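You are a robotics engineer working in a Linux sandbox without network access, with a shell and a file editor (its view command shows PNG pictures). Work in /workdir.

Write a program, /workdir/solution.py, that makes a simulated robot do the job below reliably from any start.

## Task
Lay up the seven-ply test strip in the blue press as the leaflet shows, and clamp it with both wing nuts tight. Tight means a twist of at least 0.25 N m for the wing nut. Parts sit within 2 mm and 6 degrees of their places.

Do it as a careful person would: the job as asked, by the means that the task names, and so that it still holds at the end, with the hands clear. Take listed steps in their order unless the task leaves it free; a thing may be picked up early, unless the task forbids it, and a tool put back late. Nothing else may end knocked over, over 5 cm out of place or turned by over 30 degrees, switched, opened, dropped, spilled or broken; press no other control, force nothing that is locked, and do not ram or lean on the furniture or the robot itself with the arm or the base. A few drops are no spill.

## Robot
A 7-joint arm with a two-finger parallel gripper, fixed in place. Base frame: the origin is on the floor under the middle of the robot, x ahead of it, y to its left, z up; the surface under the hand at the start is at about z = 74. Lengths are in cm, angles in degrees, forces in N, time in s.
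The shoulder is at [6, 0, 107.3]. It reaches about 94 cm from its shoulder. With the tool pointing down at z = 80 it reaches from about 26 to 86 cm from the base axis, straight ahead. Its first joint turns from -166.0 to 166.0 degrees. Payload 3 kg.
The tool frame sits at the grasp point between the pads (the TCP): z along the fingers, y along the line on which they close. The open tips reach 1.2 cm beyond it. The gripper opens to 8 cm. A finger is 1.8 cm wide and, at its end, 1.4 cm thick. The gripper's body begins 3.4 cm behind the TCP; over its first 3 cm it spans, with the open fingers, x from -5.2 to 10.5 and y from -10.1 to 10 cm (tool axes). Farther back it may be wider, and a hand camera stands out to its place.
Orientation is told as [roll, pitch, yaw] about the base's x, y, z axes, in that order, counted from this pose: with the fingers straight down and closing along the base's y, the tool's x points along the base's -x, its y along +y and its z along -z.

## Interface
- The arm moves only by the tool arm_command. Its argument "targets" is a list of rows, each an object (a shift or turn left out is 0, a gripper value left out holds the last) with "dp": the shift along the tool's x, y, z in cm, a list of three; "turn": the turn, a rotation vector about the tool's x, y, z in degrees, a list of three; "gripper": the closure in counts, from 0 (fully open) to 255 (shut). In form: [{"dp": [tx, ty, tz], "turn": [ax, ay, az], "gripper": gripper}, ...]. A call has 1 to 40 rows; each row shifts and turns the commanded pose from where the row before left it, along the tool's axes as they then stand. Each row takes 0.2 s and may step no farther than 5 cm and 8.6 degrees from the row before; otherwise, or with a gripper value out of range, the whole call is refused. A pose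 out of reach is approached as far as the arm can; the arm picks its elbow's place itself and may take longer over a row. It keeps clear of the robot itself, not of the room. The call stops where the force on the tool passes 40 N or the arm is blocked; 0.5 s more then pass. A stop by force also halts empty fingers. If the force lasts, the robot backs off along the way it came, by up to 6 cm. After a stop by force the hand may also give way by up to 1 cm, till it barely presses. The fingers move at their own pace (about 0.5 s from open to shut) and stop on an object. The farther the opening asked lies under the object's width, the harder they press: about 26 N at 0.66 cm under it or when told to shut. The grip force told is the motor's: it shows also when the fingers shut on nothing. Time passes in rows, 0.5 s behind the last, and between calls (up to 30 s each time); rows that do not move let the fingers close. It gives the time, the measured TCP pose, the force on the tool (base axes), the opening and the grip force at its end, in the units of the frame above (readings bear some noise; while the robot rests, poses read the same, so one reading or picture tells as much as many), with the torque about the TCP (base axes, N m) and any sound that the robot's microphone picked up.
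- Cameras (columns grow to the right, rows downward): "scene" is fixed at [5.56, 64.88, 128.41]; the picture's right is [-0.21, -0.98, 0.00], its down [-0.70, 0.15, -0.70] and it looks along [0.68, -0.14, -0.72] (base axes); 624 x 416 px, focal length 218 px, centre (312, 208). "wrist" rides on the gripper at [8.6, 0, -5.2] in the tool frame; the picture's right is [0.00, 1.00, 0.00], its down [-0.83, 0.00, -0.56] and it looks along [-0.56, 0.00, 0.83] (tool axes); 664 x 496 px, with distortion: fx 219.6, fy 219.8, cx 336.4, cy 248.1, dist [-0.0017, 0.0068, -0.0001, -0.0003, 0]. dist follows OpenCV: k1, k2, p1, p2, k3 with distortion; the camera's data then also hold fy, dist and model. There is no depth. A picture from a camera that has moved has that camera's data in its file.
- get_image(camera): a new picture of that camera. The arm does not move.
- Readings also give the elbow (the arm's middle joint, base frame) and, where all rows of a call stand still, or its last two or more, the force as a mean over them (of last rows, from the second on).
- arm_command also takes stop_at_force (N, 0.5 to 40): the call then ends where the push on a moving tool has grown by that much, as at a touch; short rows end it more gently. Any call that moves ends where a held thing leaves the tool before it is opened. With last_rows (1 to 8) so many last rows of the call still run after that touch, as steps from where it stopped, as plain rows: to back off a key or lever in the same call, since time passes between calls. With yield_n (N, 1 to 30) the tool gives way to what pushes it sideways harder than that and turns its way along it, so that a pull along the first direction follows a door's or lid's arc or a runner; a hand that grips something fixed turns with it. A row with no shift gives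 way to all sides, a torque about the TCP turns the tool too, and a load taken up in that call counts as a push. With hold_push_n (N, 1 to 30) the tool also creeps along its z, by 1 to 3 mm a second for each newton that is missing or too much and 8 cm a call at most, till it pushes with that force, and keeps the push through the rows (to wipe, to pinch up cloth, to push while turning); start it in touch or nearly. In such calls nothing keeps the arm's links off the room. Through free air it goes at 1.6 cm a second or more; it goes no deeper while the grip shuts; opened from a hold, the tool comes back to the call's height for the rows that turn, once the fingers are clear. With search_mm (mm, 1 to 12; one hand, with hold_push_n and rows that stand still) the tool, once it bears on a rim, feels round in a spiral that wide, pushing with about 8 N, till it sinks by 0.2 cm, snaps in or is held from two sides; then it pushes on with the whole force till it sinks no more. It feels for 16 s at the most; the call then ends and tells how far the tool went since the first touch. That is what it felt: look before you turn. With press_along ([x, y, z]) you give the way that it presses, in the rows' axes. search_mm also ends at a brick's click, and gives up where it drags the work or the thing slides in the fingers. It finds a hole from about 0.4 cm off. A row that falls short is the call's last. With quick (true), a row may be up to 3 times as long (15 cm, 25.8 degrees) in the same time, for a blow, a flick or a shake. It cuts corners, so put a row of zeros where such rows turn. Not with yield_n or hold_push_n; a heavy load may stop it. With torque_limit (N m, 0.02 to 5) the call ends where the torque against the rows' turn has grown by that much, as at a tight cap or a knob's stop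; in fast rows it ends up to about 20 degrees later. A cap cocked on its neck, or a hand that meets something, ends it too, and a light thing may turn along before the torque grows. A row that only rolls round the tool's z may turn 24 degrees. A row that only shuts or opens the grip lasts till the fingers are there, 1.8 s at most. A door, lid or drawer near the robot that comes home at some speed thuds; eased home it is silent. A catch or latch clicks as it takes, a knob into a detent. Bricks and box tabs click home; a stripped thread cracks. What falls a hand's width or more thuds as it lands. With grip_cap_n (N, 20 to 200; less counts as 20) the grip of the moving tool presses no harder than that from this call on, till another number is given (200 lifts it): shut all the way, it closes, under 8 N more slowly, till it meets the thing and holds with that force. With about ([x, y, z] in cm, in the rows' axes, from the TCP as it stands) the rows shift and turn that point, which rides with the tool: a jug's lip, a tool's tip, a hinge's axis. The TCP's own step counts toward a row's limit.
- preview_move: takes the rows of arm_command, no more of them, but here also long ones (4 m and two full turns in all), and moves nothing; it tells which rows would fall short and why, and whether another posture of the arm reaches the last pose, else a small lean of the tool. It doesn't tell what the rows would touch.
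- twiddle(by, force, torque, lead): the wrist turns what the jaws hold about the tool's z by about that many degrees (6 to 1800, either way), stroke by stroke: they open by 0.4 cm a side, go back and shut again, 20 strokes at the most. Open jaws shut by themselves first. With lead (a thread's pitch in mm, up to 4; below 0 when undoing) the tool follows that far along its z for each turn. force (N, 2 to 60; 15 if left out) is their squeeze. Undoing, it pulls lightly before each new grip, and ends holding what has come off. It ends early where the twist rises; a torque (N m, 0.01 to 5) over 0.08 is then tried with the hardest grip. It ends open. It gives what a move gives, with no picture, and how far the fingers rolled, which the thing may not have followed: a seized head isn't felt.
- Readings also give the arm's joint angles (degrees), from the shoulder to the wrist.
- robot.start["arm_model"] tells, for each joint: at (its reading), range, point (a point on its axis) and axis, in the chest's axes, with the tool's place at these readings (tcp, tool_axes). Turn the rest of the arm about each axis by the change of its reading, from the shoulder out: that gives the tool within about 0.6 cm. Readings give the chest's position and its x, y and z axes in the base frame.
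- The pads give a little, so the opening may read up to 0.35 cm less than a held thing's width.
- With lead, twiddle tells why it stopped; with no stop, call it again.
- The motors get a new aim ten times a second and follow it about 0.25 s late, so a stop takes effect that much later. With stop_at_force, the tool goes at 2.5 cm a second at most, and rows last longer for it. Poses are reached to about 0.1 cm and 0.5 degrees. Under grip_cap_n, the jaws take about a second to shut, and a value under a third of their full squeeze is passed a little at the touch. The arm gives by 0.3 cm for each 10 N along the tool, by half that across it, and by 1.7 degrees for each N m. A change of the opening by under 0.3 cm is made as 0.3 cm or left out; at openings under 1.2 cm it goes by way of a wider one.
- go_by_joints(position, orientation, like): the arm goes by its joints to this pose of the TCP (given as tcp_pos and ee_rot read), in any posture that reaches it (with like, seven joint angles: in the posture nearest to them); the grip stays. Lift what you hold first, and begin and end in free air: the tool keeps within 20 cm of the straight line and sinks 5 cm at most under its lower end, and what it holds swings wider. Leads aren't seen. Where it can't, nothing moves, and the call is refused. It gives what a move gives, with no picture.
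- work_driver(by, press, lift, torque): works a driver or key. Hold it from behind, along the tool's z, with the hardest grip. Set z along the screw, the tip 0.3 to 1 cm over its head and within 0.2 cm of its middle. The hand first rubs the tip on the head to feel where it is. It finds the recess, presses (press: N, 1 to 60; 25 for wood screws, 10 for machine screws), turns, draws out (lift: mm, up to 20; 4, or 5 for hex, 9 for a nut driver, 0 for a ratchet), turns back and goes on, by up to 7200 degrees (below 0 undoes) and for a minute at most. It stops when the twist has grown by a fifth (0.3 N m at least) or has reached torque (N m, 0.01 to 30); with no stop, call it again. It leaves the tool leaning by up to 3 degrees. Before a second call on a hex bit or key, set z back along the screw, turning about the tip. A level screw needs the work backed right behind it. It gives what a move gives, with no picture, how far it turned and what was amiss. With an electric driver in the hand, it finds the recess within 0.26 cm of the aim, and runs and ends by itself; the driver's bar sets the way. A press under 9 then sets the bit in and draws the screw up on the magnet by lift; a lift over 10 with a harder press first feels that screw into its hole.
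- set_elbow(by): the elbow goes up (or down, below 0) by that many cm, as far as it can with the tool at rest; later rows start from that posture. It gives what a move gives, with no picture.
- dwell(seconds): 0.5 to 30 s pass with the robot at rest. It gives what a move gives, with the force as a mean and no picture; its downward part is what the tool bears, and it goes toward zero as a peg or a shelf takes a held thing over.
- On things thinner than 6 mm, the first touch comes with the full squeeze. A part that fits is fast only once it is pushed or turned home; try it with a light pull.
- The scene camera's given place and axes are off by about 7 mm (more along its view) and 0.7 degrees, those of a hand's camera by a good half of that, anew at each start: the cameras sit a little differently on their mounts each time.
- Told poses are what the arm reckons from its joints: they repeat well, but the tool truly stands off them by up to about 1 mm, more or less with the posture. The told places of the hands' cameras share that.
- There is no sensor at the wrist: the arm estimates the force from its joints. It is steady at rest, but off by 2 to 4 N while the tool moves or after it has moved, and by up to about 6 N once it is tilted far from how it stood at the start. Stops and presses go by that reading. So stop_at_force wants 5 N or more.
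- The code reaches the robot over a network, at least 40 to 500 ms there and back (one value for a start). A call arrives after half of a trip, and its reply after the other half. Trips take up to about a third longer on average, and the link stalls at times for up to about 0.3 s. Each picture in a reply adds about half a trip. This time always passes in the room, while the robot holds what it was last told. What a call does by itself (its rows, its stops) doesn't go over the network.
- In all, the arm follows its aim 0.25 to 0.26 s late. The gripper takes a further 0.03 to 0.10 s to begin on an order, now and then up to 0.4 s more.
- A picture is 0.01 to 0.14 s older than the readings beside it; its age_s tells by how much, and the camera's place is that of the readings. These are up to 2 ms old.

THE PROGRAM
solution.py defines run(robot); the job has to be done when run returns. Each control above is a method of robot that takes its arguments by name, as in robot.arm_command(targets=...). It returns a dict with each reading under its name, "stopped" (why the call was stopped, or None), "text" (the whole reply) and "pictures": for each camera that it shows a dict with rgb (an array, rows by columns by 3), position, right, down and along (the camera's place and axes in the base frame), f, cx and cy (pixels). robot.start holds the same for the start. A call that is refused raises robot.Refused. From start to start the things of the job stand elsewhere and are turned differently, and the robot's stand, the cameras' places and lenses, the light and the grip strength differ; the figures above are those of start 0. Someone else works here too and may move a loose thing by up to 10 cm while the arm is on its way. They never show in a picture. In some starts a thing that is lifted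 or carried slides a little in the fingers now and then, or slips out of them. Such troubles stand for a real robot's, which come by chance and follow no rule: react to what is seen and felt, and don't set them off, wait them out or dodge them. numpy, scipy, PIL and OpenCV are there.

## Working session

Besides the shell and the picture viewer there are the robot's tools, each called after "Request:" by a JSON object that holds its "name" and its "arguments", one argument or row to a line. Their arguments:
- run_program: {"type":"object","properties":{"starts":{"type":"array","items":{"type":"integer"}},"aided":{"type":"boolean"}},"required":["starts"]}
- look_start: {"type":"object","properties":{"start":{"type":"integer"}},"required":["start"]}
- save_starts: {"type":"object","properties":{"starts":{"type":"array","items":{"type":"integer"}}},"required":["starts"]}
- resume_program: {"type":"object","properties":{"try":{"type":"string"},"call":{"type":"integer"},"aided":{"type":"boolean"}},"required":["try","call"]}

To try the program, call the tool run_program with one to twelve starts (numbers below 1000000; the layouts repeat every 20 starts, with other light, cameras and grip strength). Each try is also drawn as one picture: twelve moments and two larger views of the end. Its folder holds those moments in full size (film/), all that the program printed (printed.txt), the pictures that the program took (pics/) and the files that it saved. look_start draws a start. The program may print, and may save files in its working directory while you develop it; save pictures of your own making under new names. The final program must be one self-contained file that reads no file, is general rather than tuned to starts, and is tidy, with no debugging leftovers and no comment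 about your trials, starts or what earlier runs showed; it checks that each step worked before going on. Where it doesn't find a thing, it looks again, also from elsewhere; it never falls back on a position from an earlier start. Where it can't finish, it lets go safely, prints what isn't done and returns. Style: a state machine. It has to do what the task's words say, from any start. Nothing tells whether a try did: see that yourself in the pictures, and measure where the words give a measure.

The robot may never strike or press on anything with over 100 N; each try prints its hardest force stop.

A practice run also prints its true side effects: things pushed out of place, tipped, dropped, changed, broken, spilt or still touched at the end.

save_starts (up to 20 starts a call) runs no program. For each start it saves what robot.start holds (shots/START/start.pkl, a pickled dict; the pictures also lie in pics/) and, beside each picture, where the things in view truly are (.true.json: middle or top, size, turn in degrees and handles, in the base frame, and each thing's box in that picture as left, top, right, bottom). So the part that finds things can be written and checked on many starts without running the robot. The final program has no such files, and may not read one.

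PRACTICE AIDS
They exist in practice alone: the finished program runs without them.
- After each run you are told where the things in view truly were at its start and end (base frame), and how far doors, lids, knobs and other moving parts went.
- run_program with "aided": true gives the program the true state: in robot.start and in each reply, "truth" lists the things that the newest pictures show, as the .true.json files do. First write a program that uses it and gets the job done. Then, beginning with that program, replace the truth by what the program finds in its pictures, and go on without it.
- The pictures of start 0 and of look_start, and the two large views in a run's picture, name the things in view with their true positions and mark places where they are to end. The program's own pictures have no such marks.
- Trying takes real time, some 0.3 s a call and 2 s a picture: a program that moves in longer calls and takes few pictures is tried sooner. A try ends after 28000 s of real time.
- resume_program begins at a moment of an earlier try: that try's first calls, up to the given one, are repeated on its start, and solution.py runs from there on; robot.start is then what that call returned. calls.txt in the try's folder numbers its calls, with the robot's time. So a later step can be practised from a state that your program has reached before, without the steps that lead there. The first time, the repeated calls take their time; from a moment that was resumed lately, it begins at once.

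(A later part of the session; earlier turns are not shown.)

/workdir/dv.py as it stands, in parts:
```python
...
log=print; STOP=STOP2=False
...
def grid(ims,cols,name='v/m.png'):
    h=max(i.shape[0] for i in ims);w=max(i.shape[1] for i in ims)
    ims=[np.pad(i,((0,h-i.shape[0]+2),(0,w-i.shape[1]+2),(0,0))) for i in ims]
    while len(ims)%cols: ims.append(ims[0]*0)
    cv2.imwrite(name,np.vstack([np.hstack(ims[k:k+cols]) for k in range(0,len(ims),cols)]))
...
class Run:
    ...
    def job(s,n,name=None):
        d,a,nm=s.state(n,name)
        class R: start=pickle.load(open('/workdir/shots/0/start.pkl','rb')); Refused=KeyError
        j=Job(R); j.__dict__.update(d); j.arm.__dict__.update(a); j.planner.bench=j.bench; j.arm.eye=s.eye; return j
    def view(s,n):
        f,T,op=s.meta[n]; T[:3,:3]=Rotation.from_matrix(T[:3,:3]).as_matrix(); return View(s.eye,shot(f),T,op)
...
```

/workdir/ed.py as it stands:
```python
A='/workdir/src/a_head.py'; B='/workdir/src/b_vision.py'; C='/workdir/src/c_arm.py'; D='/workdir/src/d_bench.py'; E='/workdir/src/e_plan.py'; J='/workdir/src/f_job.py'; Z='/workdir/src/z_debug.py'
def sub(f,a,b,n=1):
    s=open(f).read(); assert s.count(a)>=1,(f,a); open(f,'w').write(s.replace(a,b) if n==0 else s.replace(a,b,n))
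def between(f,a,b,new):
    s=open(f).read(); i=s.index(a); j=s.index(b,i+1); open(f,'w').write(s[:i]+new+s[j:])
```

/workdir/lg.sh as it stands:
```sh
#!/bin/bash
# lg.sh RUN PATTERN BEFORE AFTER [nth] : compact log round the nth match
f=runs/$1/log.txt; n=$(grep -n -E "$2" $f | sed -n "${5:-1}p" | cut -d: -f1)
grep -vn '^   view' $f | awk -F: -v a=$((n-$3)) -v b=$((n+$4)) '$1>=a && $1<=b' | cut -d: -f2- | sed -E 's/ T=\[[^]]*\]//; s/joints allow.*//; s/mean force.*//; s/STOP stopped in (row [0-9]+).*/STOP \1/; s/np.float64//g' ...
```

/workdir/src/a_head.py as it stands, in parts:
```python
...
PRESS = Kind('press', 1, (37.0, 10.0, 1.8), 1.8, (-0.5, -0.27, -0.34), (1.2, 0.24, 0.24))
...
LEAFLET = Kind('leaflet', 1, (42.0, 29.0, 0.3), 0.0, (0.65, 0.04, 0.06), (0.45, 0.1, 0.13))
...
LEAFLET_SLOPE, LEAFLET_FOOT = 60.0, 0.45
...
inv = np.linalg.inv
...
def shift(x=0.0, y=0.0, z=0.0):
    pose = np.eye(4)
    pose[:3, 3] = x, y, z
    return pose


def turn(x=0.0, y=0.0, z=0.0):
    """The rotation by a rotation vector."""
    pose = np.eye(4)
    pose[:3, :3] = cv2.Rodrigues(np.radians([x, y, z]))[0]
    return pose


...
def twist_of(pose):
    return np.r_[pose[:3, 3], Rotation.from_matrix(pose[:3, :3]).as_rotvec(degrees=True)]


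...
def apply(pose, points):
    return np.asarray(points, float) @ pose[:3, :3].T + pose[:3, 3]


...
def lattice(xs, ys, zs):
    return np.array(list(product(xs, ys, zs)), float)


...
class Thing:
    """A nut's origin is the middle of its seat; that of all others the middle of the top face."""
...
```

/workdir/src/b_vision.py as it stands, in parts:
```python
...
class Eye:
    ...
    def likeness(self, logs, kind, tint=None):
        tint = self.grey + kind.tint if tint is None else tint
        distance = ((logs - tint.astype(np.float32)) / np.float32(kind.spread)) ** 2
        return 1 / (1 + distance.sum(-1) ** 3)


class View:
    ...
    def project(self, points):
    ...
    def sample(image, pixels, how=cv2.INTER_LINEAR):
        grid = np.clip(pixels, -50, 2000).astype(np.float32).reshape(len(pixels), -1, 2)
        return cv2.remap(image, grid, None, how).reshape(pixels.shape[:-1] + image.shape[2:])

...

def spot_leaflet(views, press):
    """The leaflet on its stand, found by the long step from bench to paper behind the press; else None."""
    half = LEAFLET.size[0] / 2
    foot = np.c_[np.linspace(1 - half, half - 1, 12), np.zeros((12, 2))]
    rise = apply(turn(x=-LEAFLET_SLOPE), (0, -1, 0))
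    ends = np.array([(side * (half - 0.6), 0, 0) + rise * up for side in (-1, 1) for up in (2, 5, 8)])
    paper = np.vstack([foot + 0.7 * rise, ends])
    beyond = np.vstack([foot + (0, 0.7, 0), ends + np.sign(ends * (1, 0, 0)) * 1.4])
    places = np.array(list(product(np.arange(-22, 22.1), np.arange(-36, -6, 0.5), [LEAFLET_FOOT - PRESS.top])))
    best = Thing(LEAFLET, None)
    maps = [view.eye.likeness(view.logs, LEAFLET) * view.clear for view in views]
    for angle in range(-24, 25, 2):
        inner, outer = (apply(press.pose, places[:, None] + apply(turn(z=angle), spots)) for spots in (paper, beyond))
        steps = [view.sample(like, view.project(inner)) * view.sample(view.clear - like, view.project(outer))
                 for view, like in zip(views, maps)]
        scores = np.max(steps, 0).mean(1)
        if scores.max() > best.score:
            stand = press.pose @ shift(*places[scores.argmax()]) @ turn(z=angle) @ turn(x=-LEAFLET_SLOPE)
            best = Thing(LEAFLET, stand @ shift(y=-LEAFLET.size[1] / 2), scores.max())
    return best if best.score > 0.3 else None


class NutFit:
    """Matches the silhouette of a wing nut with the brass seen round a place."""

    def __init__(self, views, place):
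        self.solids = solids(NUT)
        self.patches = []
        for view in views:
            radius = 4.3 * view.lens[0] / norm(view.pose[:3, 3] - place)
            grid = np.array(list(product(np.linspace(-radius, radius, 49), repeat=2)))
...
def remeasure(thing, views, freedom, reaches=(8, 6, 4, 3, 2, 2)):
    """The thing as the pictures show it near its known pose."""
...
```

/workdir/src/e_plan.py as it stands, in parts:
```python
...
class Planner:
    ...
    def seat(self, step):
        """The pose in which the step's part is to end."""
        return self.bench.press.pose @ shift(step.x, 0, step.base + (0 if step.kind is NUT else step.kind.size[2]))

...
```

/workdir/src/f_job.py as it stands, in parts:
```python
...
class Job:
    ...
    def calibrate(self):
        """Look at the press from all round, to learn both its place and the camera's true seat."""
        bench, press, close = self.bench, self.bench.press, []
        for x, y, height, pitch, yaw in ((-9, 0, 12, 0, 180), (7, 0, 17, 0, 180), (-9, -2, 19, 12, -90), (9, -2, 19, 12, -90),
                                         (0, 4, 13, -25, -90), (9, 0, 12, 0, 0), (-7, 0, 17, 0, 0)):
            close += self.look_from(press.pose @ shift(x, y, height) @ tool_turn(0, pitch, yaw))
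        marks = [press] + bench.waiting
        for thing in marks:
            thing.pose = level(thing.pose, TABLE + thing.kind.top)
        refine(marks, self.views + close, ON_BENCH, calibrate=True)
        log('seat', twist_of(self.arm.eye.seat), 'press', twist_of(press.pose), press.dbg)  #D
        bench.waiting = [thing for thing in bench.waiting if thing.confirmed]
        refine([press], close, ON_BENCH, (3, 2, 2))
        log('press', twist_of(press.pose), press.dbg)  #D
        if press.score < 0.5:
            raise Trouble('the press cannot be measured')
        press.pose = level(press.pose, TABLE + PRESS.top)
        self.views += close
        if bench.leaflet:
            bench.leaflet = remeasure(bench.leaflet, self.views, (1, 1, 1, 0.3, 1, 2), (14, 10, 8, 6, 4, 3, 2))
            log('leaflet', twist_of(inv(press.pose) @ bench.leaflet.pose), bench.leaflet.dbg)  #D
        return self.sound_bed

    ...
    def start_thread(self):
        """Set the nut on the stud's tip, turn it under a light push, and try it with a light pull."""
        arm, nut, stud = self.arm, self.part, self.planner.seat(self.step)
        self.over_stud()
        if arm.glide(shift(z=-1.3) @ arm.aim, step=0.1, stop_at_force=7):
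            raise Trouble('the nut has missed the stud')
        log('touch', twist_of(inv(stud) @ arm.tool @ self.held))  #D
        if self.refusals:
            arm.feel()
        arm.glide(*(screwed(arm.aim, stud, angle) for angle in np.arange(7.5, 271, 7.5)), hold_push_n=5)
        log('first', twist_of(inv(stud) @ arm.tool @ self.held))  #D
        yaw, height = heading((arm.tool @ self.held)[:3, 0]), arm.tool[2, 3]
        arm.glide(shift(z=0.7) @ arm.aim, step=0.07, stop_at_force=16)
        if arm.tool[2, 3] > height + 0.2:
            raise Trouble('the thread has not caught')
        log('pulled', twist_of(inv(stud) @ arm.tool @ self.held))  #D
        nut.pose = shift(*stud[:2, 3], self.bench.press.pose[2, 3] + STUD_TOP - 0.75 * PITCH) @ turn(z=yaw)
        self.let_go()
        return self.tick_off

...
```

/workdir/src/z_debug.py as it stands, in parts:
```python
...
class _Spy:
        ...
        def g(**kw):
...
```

View /workdir/v/m.png

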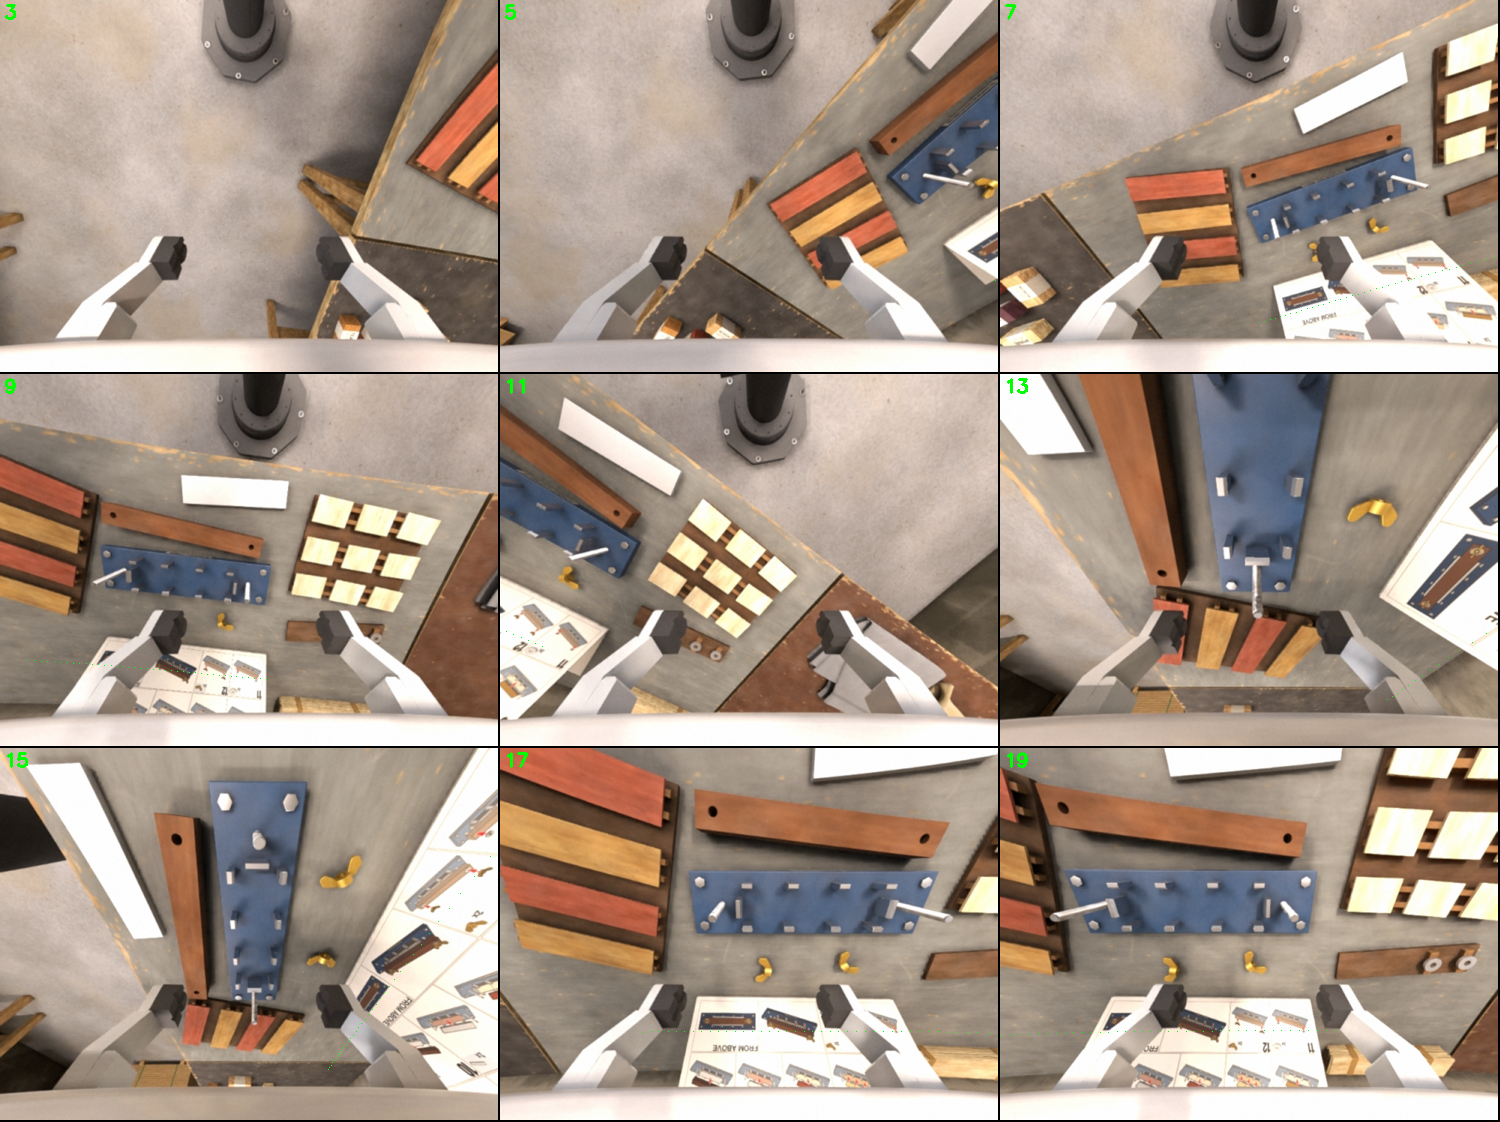

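```bash
cd /workdir && sed -n 17,180p src/b_vision.py
```

```text
class Eye:
    """What is learnt about the wrist camera: its true seat on the mount and its colour cast."""

    def __init__(self):
        self.seat = np.eye(4)
        self.grey = np.array([np.log(105), 0.05, 0.1])

    def balance(self, views):
        """Take the commonest dull colour on the bench as grey."""
        spots = np.vstack([circle(180) * radius + (0, 0, TABLE) for radius in range(50, 86, 2)])
        tints = np.vstack([view.sample(view.logs, view.project(spots))[view.sees(spots)] for view in views])
        grey = self.grey
        for width in (2, 1.5, 1, 1, 1):
            weights = np.exp(-0.5 * (((tints - grey) / (0.25, 0.04, 0.05) / width) ** 2).sum(1))
            grey = weights @ tints / weights.sum()
        self.grey[1:] = grey[1:]

    def likeness(self, logs, kind, tint=None):
        tint = self.grey + kind.tint if tint is None else tint
        distance = ((logs - tint.astype(np.float32)) / np.float32(kind.spread)) ** 2
        return 1 / (1 + distance.sum(-1) ** 3)


class View:
    """One picture of the wrist camera, with the hand's own outline masked out."""

    def __init__(self, eye, shot, tool, opening):
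        self.eye, self.tool = eye, tool
        self.lens = shot['f'], shot.get('fy', shot['f']), shot['cx'] - 0.5, shot['cy'] - 0.5
        self.distortion = shot.get('dist', np.zeros(5))
        self.told = shift(*shot['position'])
        axes = np.array([shot['right'], shot['down'], shot['along']], float).T
        self.told[:3, :3] = Rotation.from_matrix(axes).as_matrix()
        self.rgb = cv2.GaussianBlur(np.asarray(shot['rgb'], np.float32), (0, 0), 0.6)
        red, green, blue = np.moveaxis(np.log(self.rgb + 4), 2, 0)
        self.logs = np.dstack([green, red - green, green - blue])
        self.logs[self.rgb[..., 1] > 245, 1:] = eye.grey[1:]
        hidden = np.zeros(green.shape, np.uint8)
        hidden[int(0.86 * len(hidden)):] = 1
        for part in finger_corners(opening, 1) + finger_corners(opening, -1):
            cv2.fillConvexPoly(hidden, cv2.convexHull(self.project(apply(tool, part)).astype(np.int32)), 1)
        self.clear = 1 - cv2.dilate(hidden, np.ones((15, 15), np.uint8)).astype(np.float32)
        self.clear[:3] = self.clear[:, :3] = self.clear[:, -3:] = 0

    @property
    def pose(self):
        return self.told @ self.eye.seat

    def project(self, points):
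        pose = self.pose
        local = (points - pose[:3, 3]) @ pose[:3, :3]
        x, y = np.moveaxis(local[..., :2] / np.maximum(local[..., 2:], 0.01), -1, 0)
        k1, k2, p1, p2 = self.distortion[:4]
        square = np.minimum(x * x + y * y, 5)
        gain = 1 + k1 * square + k2 * square * square
        fx, fy, cx, cy = self.lens
        far = square >= 5
        return np.stack([cx + fx * (x * gain + ~far * 2 * p1 * x * y + p2 * (square + 2 * x * x * ~far)),
                         cy + fy * (y * gain + ~far * 2 * p2 * x * y + p1 * (square + 2 * y * y * ~far))], -1)

    @staticmethod
    def sample(image, pixels, how=cv2.INTER_LINEAR):
        grid = np.clip(pixels, -50, 2000).astype(np.float32).reshape(len(pixels), -1, 2)
        return cv2.remap(image, grid, None, how).reshape(pixels.shape[:-1] + image.shape[2:])

    def sees(self, points):
        return self.sample(self.clear, self.project(points)) > 0.99

    def tint_of(self, thing):
        """The colour that the thing's top face has in this light."""
        rim, normals, sides = outline(thing.kind)
        points = apply(thing.pose, (rim - 0.5 * normals)[sides < 4])
        points = points[self.sees(points)]
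        return np.median(self.sample(self.logs, self.project(points)), 0) if len(points) > 3 else None

    def plan(self, middle, span, step, height):
        """The picture redrawn as a plan of one level: tints, visibility and each cell's place."""
        line = np.arange(-round(span / step), round(span / step) + 1) * step
        places = np.dstack(np.meshgrid(middle[0] + line, middle[1] + line) + (np.full((len(line),) * 2, height),))
        pixels = self.project(places)
        return self.sample(self.logs, pixels), self.sample(self.clear, pixels) > 0.99, places

    def edges(self, thing, reach):
        """Search across the thing's outline: model points, image normals, offsets and sides."""
        rim, normals, sides = outline(thing.kind)
        camera = apply(inv(thing.pose), self.pose[:3, 3])
        facing = ((camera - rim) * normals).sum(1)
        wall = facing * thing.kind.size[2] * self.lens[0] / ((camera - rim) ** 2).sum(1)
        usable = (wall < 0.7) | ((wall > reach + 2.5) & (thing.kind is not PRESS))
        usable &= norm(camera - rim, axis=1) < 60
        feet = (wall >= 0.7) & (sides < 4) & thing.held
        rim = np.vstack([rim[usable], rim[feet] * (1, 1, -1) - (0, 0, thing.kind.size[2])])
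        normals, sides = np.vstack([normals[usable], normals[feet]]), np.r_[sides[usable], sides[feet]]
        if not len(rim):
            return None
        pixels = self.project(apply(thing.pose, rim))
        along = self.project(apply(thing.pose, rim + 0.02 * np.cross((0, 0, 1), normals))) - pixels
        along /= norm(along, axis=1, keepdims=True) + 1e-9
        across = along[:, ::-1] * (1, -1)
        across *= np.sign(((self.project(apply(thing.pose, rim + 0.02 * normals)) - pixels) * across).sum(1))[:, None]
        steps = np.arange(-reach - 1, reach + 1.01, 0.5)
        lines = pixels[:, None] + across[:, None] * steps[:, None]
        clear = self.sample(self.clear, lines) > 0.99
        visible = clear[:, abs(steps) <= 3].all(1)
        profile = sum(self.sample(self.rgb, lines + k * along[:, None], cv2.INTER_CUBIC) for k in (-1, 0, 1)) / 3
        slope = norm(profile[:, 2:] - profile[:, :-2], axis=2)
        before, peak, after = slope[:, :-2], slope[:, 1:-1], slope[:, 2:]
        inside = self.eye.likeness(self.sample(self.logs, lines[:, 2:-2] - 2.5 * across[:, None]), thing.kind, thing.tint)
        merit = (peak >= before) * (peak >= after) * (peak > 4) * np.sqrt(peak) * inside
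        merit = merit * clear[:, 2:-2] * np.exp(-0.5 * (steps[2:-2] / reach) ** 2)
        best = np.arange(len(rim)), merit.argmax(1)
        bend = np.minimum(before[best] - 2 * peak[best] + after[best], -1e-6)
        offsets = steps[2:-2][best[1]] + np.clip(0.25 * (before[best] - after[best]) / bend, -0.5, 0.5)
        offsets[merit[best] < 0.25] = 99
        return rim[visible], across[visible], offsets[visible], sides[visible]


def refine(things, views, freedom, reaches=(8, 6, 4, 3, 2, 2), calibrate=False):
    """Fit the things' outlines to the pictures; a score is the share of outline that is confirmed."""
    eye = views[0].eye
    starts = [thing.pose for thing in things] + [np.eye(4)]
    stiffness = np.r_[np.tile(freedom, len(things)), MOUNT] ** -2.0
    for reach in reaches:
        slopes, offsets, owners = [np.zeros((0, len(stiffness)))], [[]], [np.zeros((0, 2))]
        for view, (k, thing) in product(views, enumerate(things)):
            found = view.edges(thing, reach)
            if found is None or not len(found[0]):
                continue
            rim, across, offset, sides = found
            points = apply(thing.pose, rim)
            pull = np.stack([((view.project(points + step) - view.project(points)) * across).sum(1) * 100
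                             for step in np.eye(3) / 100], 1)
            slope = np.zeros((len(rim), len(stiffness)))
            own = pull @ thing.pose[:3, :3]
            slope[:, 6 * k:6 * k + 6] = np.c_[own, np.radians(np.cross(rim, own))]
            if calibrate:
                own = -pull @ view.pose[:3, :3]
                slope[:, -6:] = np.c_[own, np.radians(np.cross(apply(inv(view.pose), points), own))]
            slopes.append(slope)
            offsets.append(offset)
            owners.append(np.c_[np.full(len(rim), k), sides])
        slopes, offsets, owners = np.vstack(slopes), np.concatenate(offsets), np.vstack(owners)
        poses = [thing.pose for thing in things] + [eye.seat if calibrate else np.eye(4)]
        moved = np.concatenate([twist_of(inv(start) @ pose) for start, pose in zip(starts, poses)])
        step = np.zeros(len(stiffness))
        for scale in (reach, reach / 2, reach / 3):
            weights = (offsets < 50) / (1 + ((offsets - slopes @ step) / scale) ** 2) ** 2
            step = np.linalg.solve(slopes.T @ (slopes * weights[:, None]) + np.diag(stiffness),
                                   slopes.T @ (weights * offsets) - moved * stiffness)
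        for k, thing in enumerate(things):
            thing.pose = thing.pose @ pose_of(step[6 * k:6 * k + 6])
        if calibrate:
            eye.seat = eye.seat @ pose_of(step[-6:])
    confirmed = abs(offsets - slopes @ step) < 1.2
    for k, thing in enumerate(things):
        sides = [confirmed[(owners == (k, side)).all(1)] for side in range(5)]
        shares = [side.mean() for side in sides if len(side) >= 3]
        thing.score = float(np.mean(shares)) if len(shares) >= 3 - thing.held else 0.0
        thing.weakest = min((side.mean() for side in sides[:4] if len(side) >= 8), default=thing.score)
        thing.ends = bool(sides[0].sum() + sides[2].sum() + sides[4].sum() > 5)
        thing.dbg = [(len(s), round(float(s.mean()), 2) if len(s) else 0) for s in sides]  #D


def slid(image, x, y):
```

```bash
cd /workdir && cat > t6.py <<'E'
from dv import *
import dv
def prof(views,press):
    half = LEAFLET.size[0] / 2
    foot = np.c_[np.linspace(1 - half, half - 1, 12), np.zeros((12, 2))]
    rise = apply(turn(x=-LEAFLET_SLOPE), (0, -1, 0))
    ends = np.array([(side * (half - 0.6), 0, 0) + rise * up for side in (-1, 1) for up in (2, 5, 8)])
    paper = np.vstack([foot + 0.7 * rise, ends])
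    beyond = np.vstack([foot + (0, 0.7, 0), ends + np.sign(ends * (1, 0, 0)) * 1.4])
    ys=np.arange(-36, -6, 0.5)
    places = np.array(list(product(np.arange(-22, 22.1), ys, [LEAFLET_FOOT - PRESS.top])))
    maps = [view.eye.likeness(view.logs, LEAFLET) * view.clear for view in views]
    S=[]
    for angle in range(-24, 25, 2):
        inner, outer = (apply(press.pose, places[:, None] + apply(turn(z=angle), spots)) for spots in (paper, beyond))
        steps = [view.sample(like, view.project(inner)) * view.sample(view.clear - like, view.project(outer)) for view, like in zip(views, maps)]
        S.append(np.max(steps, 0).mean(1).reshape(45,-1).max(0))
    print(np.c_[ys,np.max(S,0)][::2].T)
    return maps
r=Run('029_start104'); j=r.job(11,'calibrate'); V=[r.view(k) for k in r.meta if k<=11]
m=prof(V,j.bench.press); print(r.eye.grey, np.exp(r.eye.grey[0]))
grid([np.dstack([x*255]*3).astype(np.uint8) for x in m[2:4]],2)
for v in V[2:4]: print(np.exp(np.median(v.sample(v.logs,v.project(apply(j.bench.press.pose,lattice(np.arange(-15,15),[-14,-15],[-1.8])))),0)))
E
python t6.py
```

```text
[[-36.   -35.   -34.   -33.   -32.   -31.   -30.   -29.   -28.   -27.   -26.   -25.   -24.   -23.   -22.   -21.   -20.   -19.   -18.   -17.   -16.   -15.   -14.
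  -13.   -12.   -11.   -10.    -9.    -8.    -7.  ]
 [  0.27   0.27   0.28   0.32   0.36   0.39   0.36   0.42   0.35   0.35   0.41   0.38   0.41   0.42   0.42   0.51   0.55   0.42   0.43   0.42   0.39   0.39   0.39
    0.38   0.4    0.4    0.42   0.4    0.45   0.56]]
[4.65 0.09 0.08] 104.99999999999997
[155.38   1.09   1.12]
[122.3    1.09   1.12]
```

View /workdir/v/m.png

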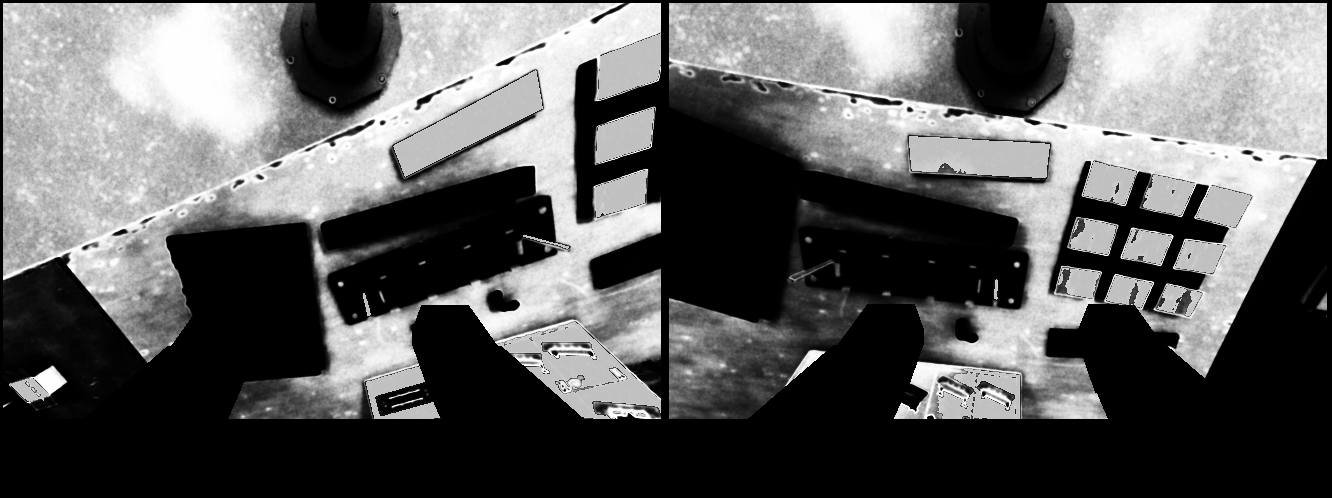

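```bash
cd /workdir && cat > e1.py <<'E'
from ed import *
between(B,"def spot_leaflet(","class NutFit",'''def spot_leaflet(views, press):
    """The leaflet on its stand, found by the long step from bench to brighter paper behind the press; else None."""
    half = LEAFLET.size[0] / 2
    foot = np.c_[np.linspace(1 - half, half - 1, 12), np.zeros((12, 2))]
    rise = apply(turn(x=-LEAFLET_SLOPE), (0, -1, 0))
    ends = np.array([(side * (half - 0.6), 0, 0) + rise * up for side in (-1, 1) for up in (2, 5, 8)])
    paper = np.vstack([foot + 0.7 * rise, ends])
    beyond = np.vstack([foot + (0, 0.7, 0), ends + np.sign(ends * (1, 0, 0)) * 1.4])
    places = lattice(np.arange(-22, 22.1), np.arange(-36, -9, 0.5), [LEAFLET_FOOT - PRESS.top])
    maps = [np.dstack([view.logs[..., 0], view.clear, view.eye.likeness(view.logs, LEAFLET)]) for view in views]
    guesses = []
    for angle in range(-24, 25, 2):
        points = apply(press.pose, places[:, None] + apply(turn(z=angle), [paper, beyond])[:, None])
        steps = []
        for view, layers in zip(views, maps):
            light, clear, like = np.moveaxis(view.sample(layers, view.project(points).reshape(-1, len(paper), 2)), 2, 0)
            (inner, outer), seen = np.split(light, 2), np.prod(np.split(clear, 2), 0)
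            steps.append(seen * like[:len(places)] * np.clip((inner - outer - 0.1) / 0.25, 0, 1))
        scores = np.max(steps, 0).mean(1)
        stand = press.pose @ shift(*places[scores.argmax()]) @ turn(z=angle) @ turn(x=-LEAFLET_SLOPE)
        guesses.append(Thing(LEAFLET, stand @ shift(y=-LEAFLET.size[1] / 2), scores.max()))
    guesses.sort(key=lambda guess: -guess.score)
    log('leaflet guesses', [(round(g.score, 2), twist_of(inv(press.pose) @ g.pose)[:2].round(1).tolist()) for g in guesses[:3]])  #D
    fits = [remeasure(guess, views, (1, 1, 1, 0.3, 1, 2), (14, 10, 8, 6, 4, 3, 2)) for guess in guesses[:4]]
    best = max(fits, key=lambda fit: fit.score)
    return best if best.score > 0.5 else None


''')
sub(J,'''        if bench.leaflet:
            bench.leaflet = remeasure(bench.leaflet, self.views, (1, 1, 1, 0.3, 1, 2), (14, 10, 8, 6, 4, 3, 2))
            log('leaflet', twist_of(inv(press.pose) @ bench.leaflet.pose), bench.leaflet.dbg)  #D
''','''        bench.leaflet = spot_leaflet(self.views, press) or bench.leaflet
        log('leaflet', bench.leaflet and (twist_of(inv(press.pose) @ bench.leaflet.pose), bench.leaflet.dbg))  #D
''')
sub(J,"        if arm.tool[2, 3] > height + 0.2:\n","        if arm.tool[2, 3] > height + 0.4 and arm.reply['wrist_force'][2] > -7:\n")
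E
python e1.py; cat > t6.py <<'E'
from dv import *
import dv,os
G=[]
dv.log=lambda *a:G.append(a)
for d in sorted(glob.glob('runs/029_*')+glob.glob('runs/024_*')):
    r=Run(os.path.basename(d))
    n1=[s[0] for s in r.S if s[1]=='calibrate'][0]; n2=[s[0] for s in r.S if s[1]=='sound_bed'][0]
    j=r.job(n2,'sound_bed'); P=j.bench.press; old=j.bench.leaflet; seat=r.eye.seat.copy()
    out=[]
    for n in (n1,n2):
        r.eye.seat=np.eye(4) if n==n1 else seat
        t=time.time(); L=spot_leaflet([r.view(k) for k in r.meta if k<=n],P)
        out.append('%s g%.2f s%.2f t%.0f'%(L and (L.pose-old.pose)[:3,3].round(1),G[-1][1][0][0],L.score if L else 0,time.time()-t))
    print(d[5:],*out)
E
python t6.py
```

```text
024_start22 [ 0.2  0.2 -0. ] g0.97 s1.00 t3 [ 0.  0. -0.] g0.98 s0.98 t8
024_start27 [ 0.3 -0.2  0.1] g0.77 s0.91 t2 [ 0.  0. -0.] g0.85 s0.99 t5
024_start28 [-0.6  0.2  0.5] g0.88 s0.98 t2 [ 0. -0. -0.] g0.97 s1.00 t7
024_start29 [ 0.1 -0.1 -0.6] g0.78 s0.87 t2 [ 0. -0. -0.] g0.85 s0.97 t6
024_start30 [-0.4  0.3  0.5] g0.86 s1.00 t2 [-0. -0.  0.] g0.94 s0.97 t6
024_start31 [0.6 0.6 0.8] g0.86 s0.93 t3 [-0. -0.  0.] g0.90 s0.99 t7
024_start32 [ 0.2 -0.1 -0.2] g0.91 s0.91 t3 [-0.  0. -0.] g0.95 s0.99 t7
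024_start33 [ 0.1 -0.2  1.1] g0.93 s0.85 t3 [ 0. -0. -0.] g0.95 s0.99 t8
024_start35 [-0.5  0.6  0.1] g0.85 s0.91 t3 [ 0. -0.  0.] g0.94 s0.93 t8
024_start36 [-0.2  0.2 -0.4] g0.61 s0.89 t3 [ 0.  -0.1  0. ] g0.96 s0.88 t7
024_start37 [-0.1  0.1  0.9] g0.72 s0.86 t3 [-0. -0.  0.] g0.80 s0.97 t7
024_start38 [ 0.4 -0.4 -0. ] g0.94 s0.73 t3 [-0. -0. -0.] g0.95 s0.98 t7
029_start100 [-0.1  0.2 -0.9] g0.65 s0.90 t3 [ 0.  0. -0.] g0.72 s0.88 t6
029_start101 [-0.3 -0.5  0.5] g0.95 s0.86 t2 [ 0. -0. -0.] g0.96 s0.98 t7
029_start103 None g0.67 s0.00 t3 [ 0.  0. -0.] g0.92 s0.99 t7
029_start104 [ 8.4 11.1 -0.4] g0.82 s0.99 t3 [ 8.5 11.7 -0.3] g0.90 s0.98 t7
029_start105 [-0.4  0.1  0.5] g0.89 s0.94 t3 [-0.  0. -0.] g0.91 s0.97 t7
029_start106 [-0.  -0.4 -0.4] g0.79 s0.87 t3 [0. 0. 0.] g0.92 s0.99 t6
029_start109 [ 0.5  0.4 -0.7] g0.99 s0.82 t3 [-0.  0. -0.] g0.99 s0.99 t7
029_start114 [-0.2 -0.3 -0.5] g0.80 s0.93 t3 [-0.  0.  0.] g0.84 s0.94 t6
029_start116 [-0.  -0.4  0.5] g0.74 s0.95 t3 [-0.  0.  0.] g0.97 s0.96 t7
029_start119 [-0.1  0.3  0.2] g0.99 s0.87 t3 [-0.  0.  0.] g0.99 s0.99 t7
```

```bash
cd /workdir && cat > e1.py <<'E'
from ed import *
sub(B,'''    best = max(fits, key=lambda fit: fit.score)
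    return best if best.score > 0.5 else None
''','''    return next((best for best in (max(fits, key=lambda fit: fit.score), guesses[0]) if best.score > 0.5), None)
''')
E
python e1.py; W=160 ./lg.sh 029_start109 'thread has not caught' 4 12 2 | grep -v "view\|pic\|spot"; echo; W=200 ./lg.sh 029_start100 'does not lie right' 12 30 | grep -v "view\|pic\|go_"
```

```text
  touch [ 0.05  0.05  0.9  -0.1   0.   -0.25]
   #612 arm t=1244 p=[55.37, 27.4, 84.75] r=[-0.1, -0.2, -45.2] F=[-1.8, -3.1, 2.6] w=5.34 g=22  
  first [-0.1   0.07  0.8   0.16 -0.   89.85]
   #613 arm t=1247 p=[55.36, 27.41, 84.96] r=[-0.1, -0.2, -45.2] F=[0.2, -3.7, -10.0] w=5.34 g=20  
  TROUBLE the thread has not caught
== recover [18 laid] after call 613 t=1247 cpu=223
   #614 dwe t=1248 p=[55.36, 27.41, 84.97] r=[-0.1, -0.2, -45.2] F=[0.3, -3.6, -10.0] w=5.34 g=21  
   #615 arm t=1250 p=[55.33, 27.39, 85.85] r=[-0.4, -0.1, -45.1] F=[-1.2, -2.5, -3.5] w=5.34 g=21 STOP row 2
  TROUBLE the move was stopped: stopped in row 2: the force on the tool passed its limit at 40 N (the readings are from after the stop); the commanded pose is n
== recover [18 laid] after call 615 t=1250 cpu=223
   #616 dwe t=1251 p=[55.33, 27.39, 85.85] r=[-0.3, -0.1, -45.1] F=[-1.1, -2.8, -3.2] w=5.34 g=20  
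   #617 arm t=1252 p=[55.31, 27.44, 87.7] r=[-0.3, -0.1, -45.2] F=[1.6, 0.1, 0.9] w=0.00 g=14 STOP row 2
  TROUBLE the move was stopped: stopped in row 2: the held thing left the tool; the commanded pose is now the measured one
== recover [18 laid] after call 617 t=1252 cpu=223
   #618 dwe t=1253 p=[55.4, 27.44, 87.7] r=[-0.3, 0.0, -45.1] F=[-0.2, -0.4, 0.8] w=0.00 g=15  
== search [18 laid] after call 618 t=1253 cpu=223
   #619 arm t=1255 p=[55.41, 27.44, 87.7] r=[-0.3, 0.0, -45.1] F=[-0.2, -0.6, 0.8] w=8.01 g=0  

   #416 arm t=773 p=[66.01, 23.67, 84.57] r=[-0.2, 0.1, 35.1] F=[-0.1, 1.1, 0.6] w=2.59 g=24  
   #417 arm t=775 p=[66.04, 23.68, 83.93] r=[-0.3, -0.1, 35.1] F=[0.2, 0.4, 1.7] w=2.59 g=24 STOP row 3
   #418 arm t=783 p=[66.3, 24.2, 83.21] r=[-0.2, -0.2, 34.8] F=[-0.1, 1.3, 1.5] w=2.59 g=24 STOP row 3
   #419 arm t=784 p=[66.28, 24.19, 83.34] r=[-0.2, -0.2, 34.8] F=[0.0, 1.7, 0.7] w=2.59 g=24  
  let go [ -13.6    -0.55    7.26   -0.03   -0.15 -179.96]
== release [16 laid] after call 419 t=784 cpu=61
   #420 arm t=785 p=[66.29, 24.19, 83.35] r=[-0.2, -0.2, 34.8] F=[0.1, 1.6, 0.9] w=3.78 g=0  
   #421 arm t=786 p=[66.24, 24.21, 87.58] r=[-0.2, -0.2, 34.8] F=[0.5, 0.2, 0.3] w=3.78 g=0  
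== inspect [16 laid] after call 421 t=786 cpu=61
  placed washer 2 [ 0.21 -0.21 -0.03 -0.01  0.   -0.  ] [(10, 0.1), (10, 0.2), (1, 0.0), (3, 0.0), (8, 0.25)]
  TROUBLE the washer 2 does not lie right
== recover [16 laid] after call 422 t=786 cpu=61
   #423 dwe t=788 p=[66.25, 24.21, 87.57] r=[-0.2, -0.2, 34.8] F=[0.7, 0.2, 0.5] w=3.78 g=0  
== search [16 laid] after call 423 t=788 cpu=61
   #424 arm t=789 p=[66.26, 24.21, 87.57] r=[-0.2, -0.2, 34.8] F=[0.7, 0.3, 0.5] w=8.00 g=0  
  spot washer 0.95 1.00 [72.86 29.2  74.37 -0.99  0.86 -0.  ]
  spot washer 0.94 1.00 [72.86 29.2  74.37 -1.01  0.86 -0.  ]
  spot washer 0.93 0.32 [71.07 27.24 77.66  5.04 21.46 -1.2 ]
  spot washer 0.93 1.00 [72.86 29.2  74.37 -0.92  2.08  7.2 ]
  spot washer 0.92 0.30 [71.31 28.93 76.8   3.78  8.75  0.21]
  spot washer 0.91 0.31 [72.84 28.01 76.54 -8.89 10.71  1.88]
  spot washer 0.86 0.35 [71.07 27.2  77.83 -1.9  13.52  4.53]
  spot washer 0.81 1.00 [72.85 29.2  74.37 -1.57  0.98 -5.64]
== choose [16 laid] after call 430 t=799 cpu=67
  grip washer 3.6 (array([  72.87,   29.22,   75.36,    8.28,    2.73, -139.79]), 4.199999999999999)
== approach [16 laid] after call 430 t=799 cpu=68
   #432 arm t=810 p=[72.86, 29.19, 87.64] r=[0.1, 6.5, -139.9] F=[0.2, -0.3, 0.8] w=4.19 g=0  
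  locate [72.81 29.17 74.39 -0.99  0.86 -0.  ] 1.0 [(0, 0), (10, 1.0), (10, 1.0), (9, 1.0), (10, 1.0)]
   #434 arm t=812 p=[72.83, 29.15, 78.93] r=[0.2, 7.9, -139.9] F=[0.4, -0.3, 0.8] w=4.19 g=0  
```

```bash
cd /workdir && for s in 109 116; do W=160 ./lg.sh 029_start$s '== drag' 1 60 | grep -v "view\|pic\|go_\|spot" | head -40; echo; done
```

```text
  grip pressure plate 7.23 (array([ 63.96,  32.31,  75.81,  27.1 , -12.78, 127.26]), 5.9)
== drag [13 laid] after call 346 t=674 cpu=129
   #348 arm t=708 p=[56.34, 40.22, 87.59] r=[8.2, 18.1, 60.1] F=[0.7, -0.4, 1.3] w=8.01 g=0  
  locate [ 57.57  39.98  74.93   0.04  -0.04 129.52] 1.0 [(15, 1.0), (0, 0), (15, 1.0), (40, 1.0), (0, 0)]
   #350 arm t=710 p=[56.34, 40.22, 87.58] r=[8.2, 18.1, 60.1] F=[0.8, -0.4, 1.4] w=0.00 g=15  
   #351 arm t=711 p=[56.36, 40.26, 77.5] r=[8.2, 18.1, 60.1] F=[1.0, 0.0, 1.7] w=0.00 g=15  
   #352 arm t=715 p=[56.3, 40.2, 76.53] r=[8.2, 18.1, 60.1] F=[1.7, 0.2, 2.1] w=0.00 g=16 STOP row 15
   #353 arm t=722 p=[61.75, 33.99, 76.5] r=[8.1, 17.8, 60.1] F=[-1.4, 3.3, 8.0] w=0.00 g=15  
   #354 arm t=724 p=[61.72, 33.69, 87.19] r=[8.0, 18.1, 60.0] F=[1.7, -0.6, 0.1] w=0.00 g=15  
== search [13 laid] after call 354 t=724 cpu=131
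   #355 arm t=725 p=[61.72, 33.69, 87.17] r=[8.0, 18.1, 60.0] F=[1.7, -0.5, 0.3] w=8.01 g=0  
== choose [13 laid] after call 361 t=735 cpu=136
  grip pressure plate 8.64 (array([ 64.82,  31.57,  75.7 ,   7.28,  14.98, -50.95]), 5.9)
== approach [13 laid] after call 361 t=735 cpu=138
   #363 arm t=749 p=[64.77, 31.52, 87.62] r=[0.1, 15.8, -51.4] F=[1.7, -0.1, 1.6] w=5.91 g=0  
  locate [ 63.06  33.72  74.88   0.01  -0.11 128.61] 1.0 [(15, 1.0), (40, 1.0), (15, 1.0), (40, 1.0), (0, 0)]
   #365 arm t=751 p=[64.79, 31.58, 79.34] r=[0.1, 15.9, -51.3] F=[1.0, -0.1, 1.7] w=5.91 g=0  
  locate [ 63.03  33.73  74.93  -0.02   0.13 128.63] 1.0 [(30, 1.0), (80, 1.0), (30, 1.0), (80, 1.0), (0, 0)]
== grasp [13 laid] after call 366 t=751 cpu=139
   #367 arm t=755 p=[64.78, 31.55, 75.8] r=[0.1, 15.9, -51.4] F=[1.3, -1.4, 2.1] w=5.91 g=0  
   #368 arm t=756 p=[64.79, 31.55, 75.81] r=[-0.1, 15.8, -51.4] F=[2.2, -1.3, 2.5] w=5.16 g=21  
   #369 arm t=758 p=[64.73, 31.48, 87.51] r=[-0.2, 15.7, -51.4] F=[0.3, 0.0, -2.8] w=5.16 g=21  
== carry [13 laid] after call 369 t=758 cpu=139
  in hand [-0.04 -0.06  0.15 -0.01  0.05  0.14] 1.0 [(0, 0), (24, 1.0), (0, 0), (24, 1.0), (0, 0)]
== lay [13 laid] after call 371 t=760 cpu=139
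   #372 arm t=762 p=[47.55, 35.23, 81.4] r=[0.0, 15.8, -45.0] F=[0.4, 0.1, -1.4] w=5.16 g=21  
   #373 arm t=764 p=[47.6, 35.22, 80.16] r=[0.0, 15.8, -44.9] F=[0.6, -0.4, 0.7] w=5.16 g=21  
  let go [-0.05 -0.04  3.41 -0.1  -0.05  0.02]
== release [13 laid] after call 373 t=764 cpu=139
   #374 arm t=766 p=[47.6, 35.22, 80.17] r=[0.0, 15.8, -44.9] F=[1.5, -0.4, 2.1] w=6.27 g=0  
   #375 arm t=768 p=[47.51, 35.18, 87.61] r=[0.0, 15.8, -44.9] F=[1.2, -0.6, 1.5] w=6.27 g=0  
== inspect [13 laid] after call 375 t=768 cpu=139
   #377 arm t=771 p=[45.52, 37.21, 87.6] r=[0.1, -0.1, -45.0] F=[0.9, -2.0, 0.9] w=0.00 g=16  

  grip core veneer 21.31 None
== drag [8 laid] after call 232 t=402 cpu=111
   #234 arm t=437 p=[78.47, -47.95, 87.65] r=[-8.2, -27.9, 0.0] F=[0.5, -0.6, -1.1] w=8.00 g=0  
  locate [ 77.47 -51.16  76.09  -0.03  -0.12  78.9 ] 1.0 [(15, 1.0), (0, 0), (15, 1.0), (40, 1.0), (0, 0)]
   #236 arm t=438 p=[78.47, -47.96, 87.64] r=[-8.2, -27.9, 0.0] F=[0.5, -0.7, -1.0] w=0.00 g=21  
   #237 arm t=439 p=[78.46, -47.99, 78.83] r=[-8.2, -27.9, 0.0] F=[-0.3, 0.1, 1.4] w=0.00 g=21  
   #238 arm t=443 p=[78.56, -48.02, 77.62] r=[-8.2, -28.0, 0.0] F=[-1.4, 1.5, 7.0] w=0.00 g=21  
   #239 arm t=447 p=[79.41, -43.71, 77.6] r=[-8.4, -28.1, 0.1] F=[-0.7, -4.5, 7.0] w=0.00 g=20  
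   #240 arm t=448 p=[79.3, -43.62, 87.03] r=[-7.8, -27.8, -0.2] F=[-0.2, -0.6, 1.5] w=0.00 g=21  
== search [8 laid] after call 240 t=448 cpu=113
   #241 arm t=450 p=[79.33, -43.63, 87.08] r=[-7.8, -27.9, -0.2] F=[-0.1, -0.7, 1.3] w=8.00 g=0  
== choose [8 laid] after call 247 t=459 cpu=120
  grip core veneer 26.54 (array([ 80.2 , -38.53,  76.29, -16.18,  -2.03,  79.24]), 5.9)
== approach [8 laid] after call 247 t=459 cpu=125
   #249 arm t=472 p=[80.19, -38.52, 87.59] r=[-12.5, 8.0, 78.7] F=[-0.1, -1.2, -0.2] w=5.89 g=0  
  locate [ 78.44 -47.57  76.05  -0.63  -0.43  78.9 ] 1.0 [(15, 1.0), (30, 1.0), (0, 0), (31, 1.0), (0, 0)]
   #251 arm t=474 p=[80.21, -38.53, 79.87] r=[-12.2, 7.9, 78.8] F=[-0.9, -1.5, 0.2] w=5.89 g=0  
  locate [ 78.43 -47.58  76.06   0.27   0.13  78.94] 1.0 [(30, 1.0), (52, 1.0), (0, 0), (56, 1.0), (0, 0)]
== grasp [8 laid] after call 252 t=474 cpu=125
   #253 arm t=476 p=[80.19, -38.49, 76.27] r=[-12.2, 7.9, 78.8] F=[1.2, 0.2, 1.8] w=5.89 g=0  
   #254 arm t=478 p=[80.25, -38.53, 76.33] r=[-12.3, 8.0, 78.8] F=[0.1, -1.6, 3.8] w=4.93 g=27  
   #255 arm t=479 p=[80.16, -38.5, 79.9] r=[-11.8, 8.2, 78.9] F=[-1.1, -1.0, 0.6] w=0.00 g=19 STOP row 3
  TROUBLE the move was stopped: stopped in row 3: the held thing left the tool; the commanded pose is now the measured one
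== recover [8 laid] after call 255 t=479 cpu=125
   #256 dwe t=480 p=[80.16, -38.5, 79.91] r=[-11.9, 8.3, 78.9] F=[0.1, 0.8, -0.1] w=0.00 g=19  
   #257 arm t=481 p=[80.11, -38.56, 87.56] r=[-11.9, 8.2, 78.9] F=[-0.7, -0.1, 0.1] w=0.00 g=19  
== search [8 laid] after call 257 t=481 cpu=125
   #258 arm t=482 p=[80.13, -38.56, 87.59] r=[-11.9, 8.2, 78.9] F=[-0.9, -0.4, 0.2] w=8.00 g=0  
```

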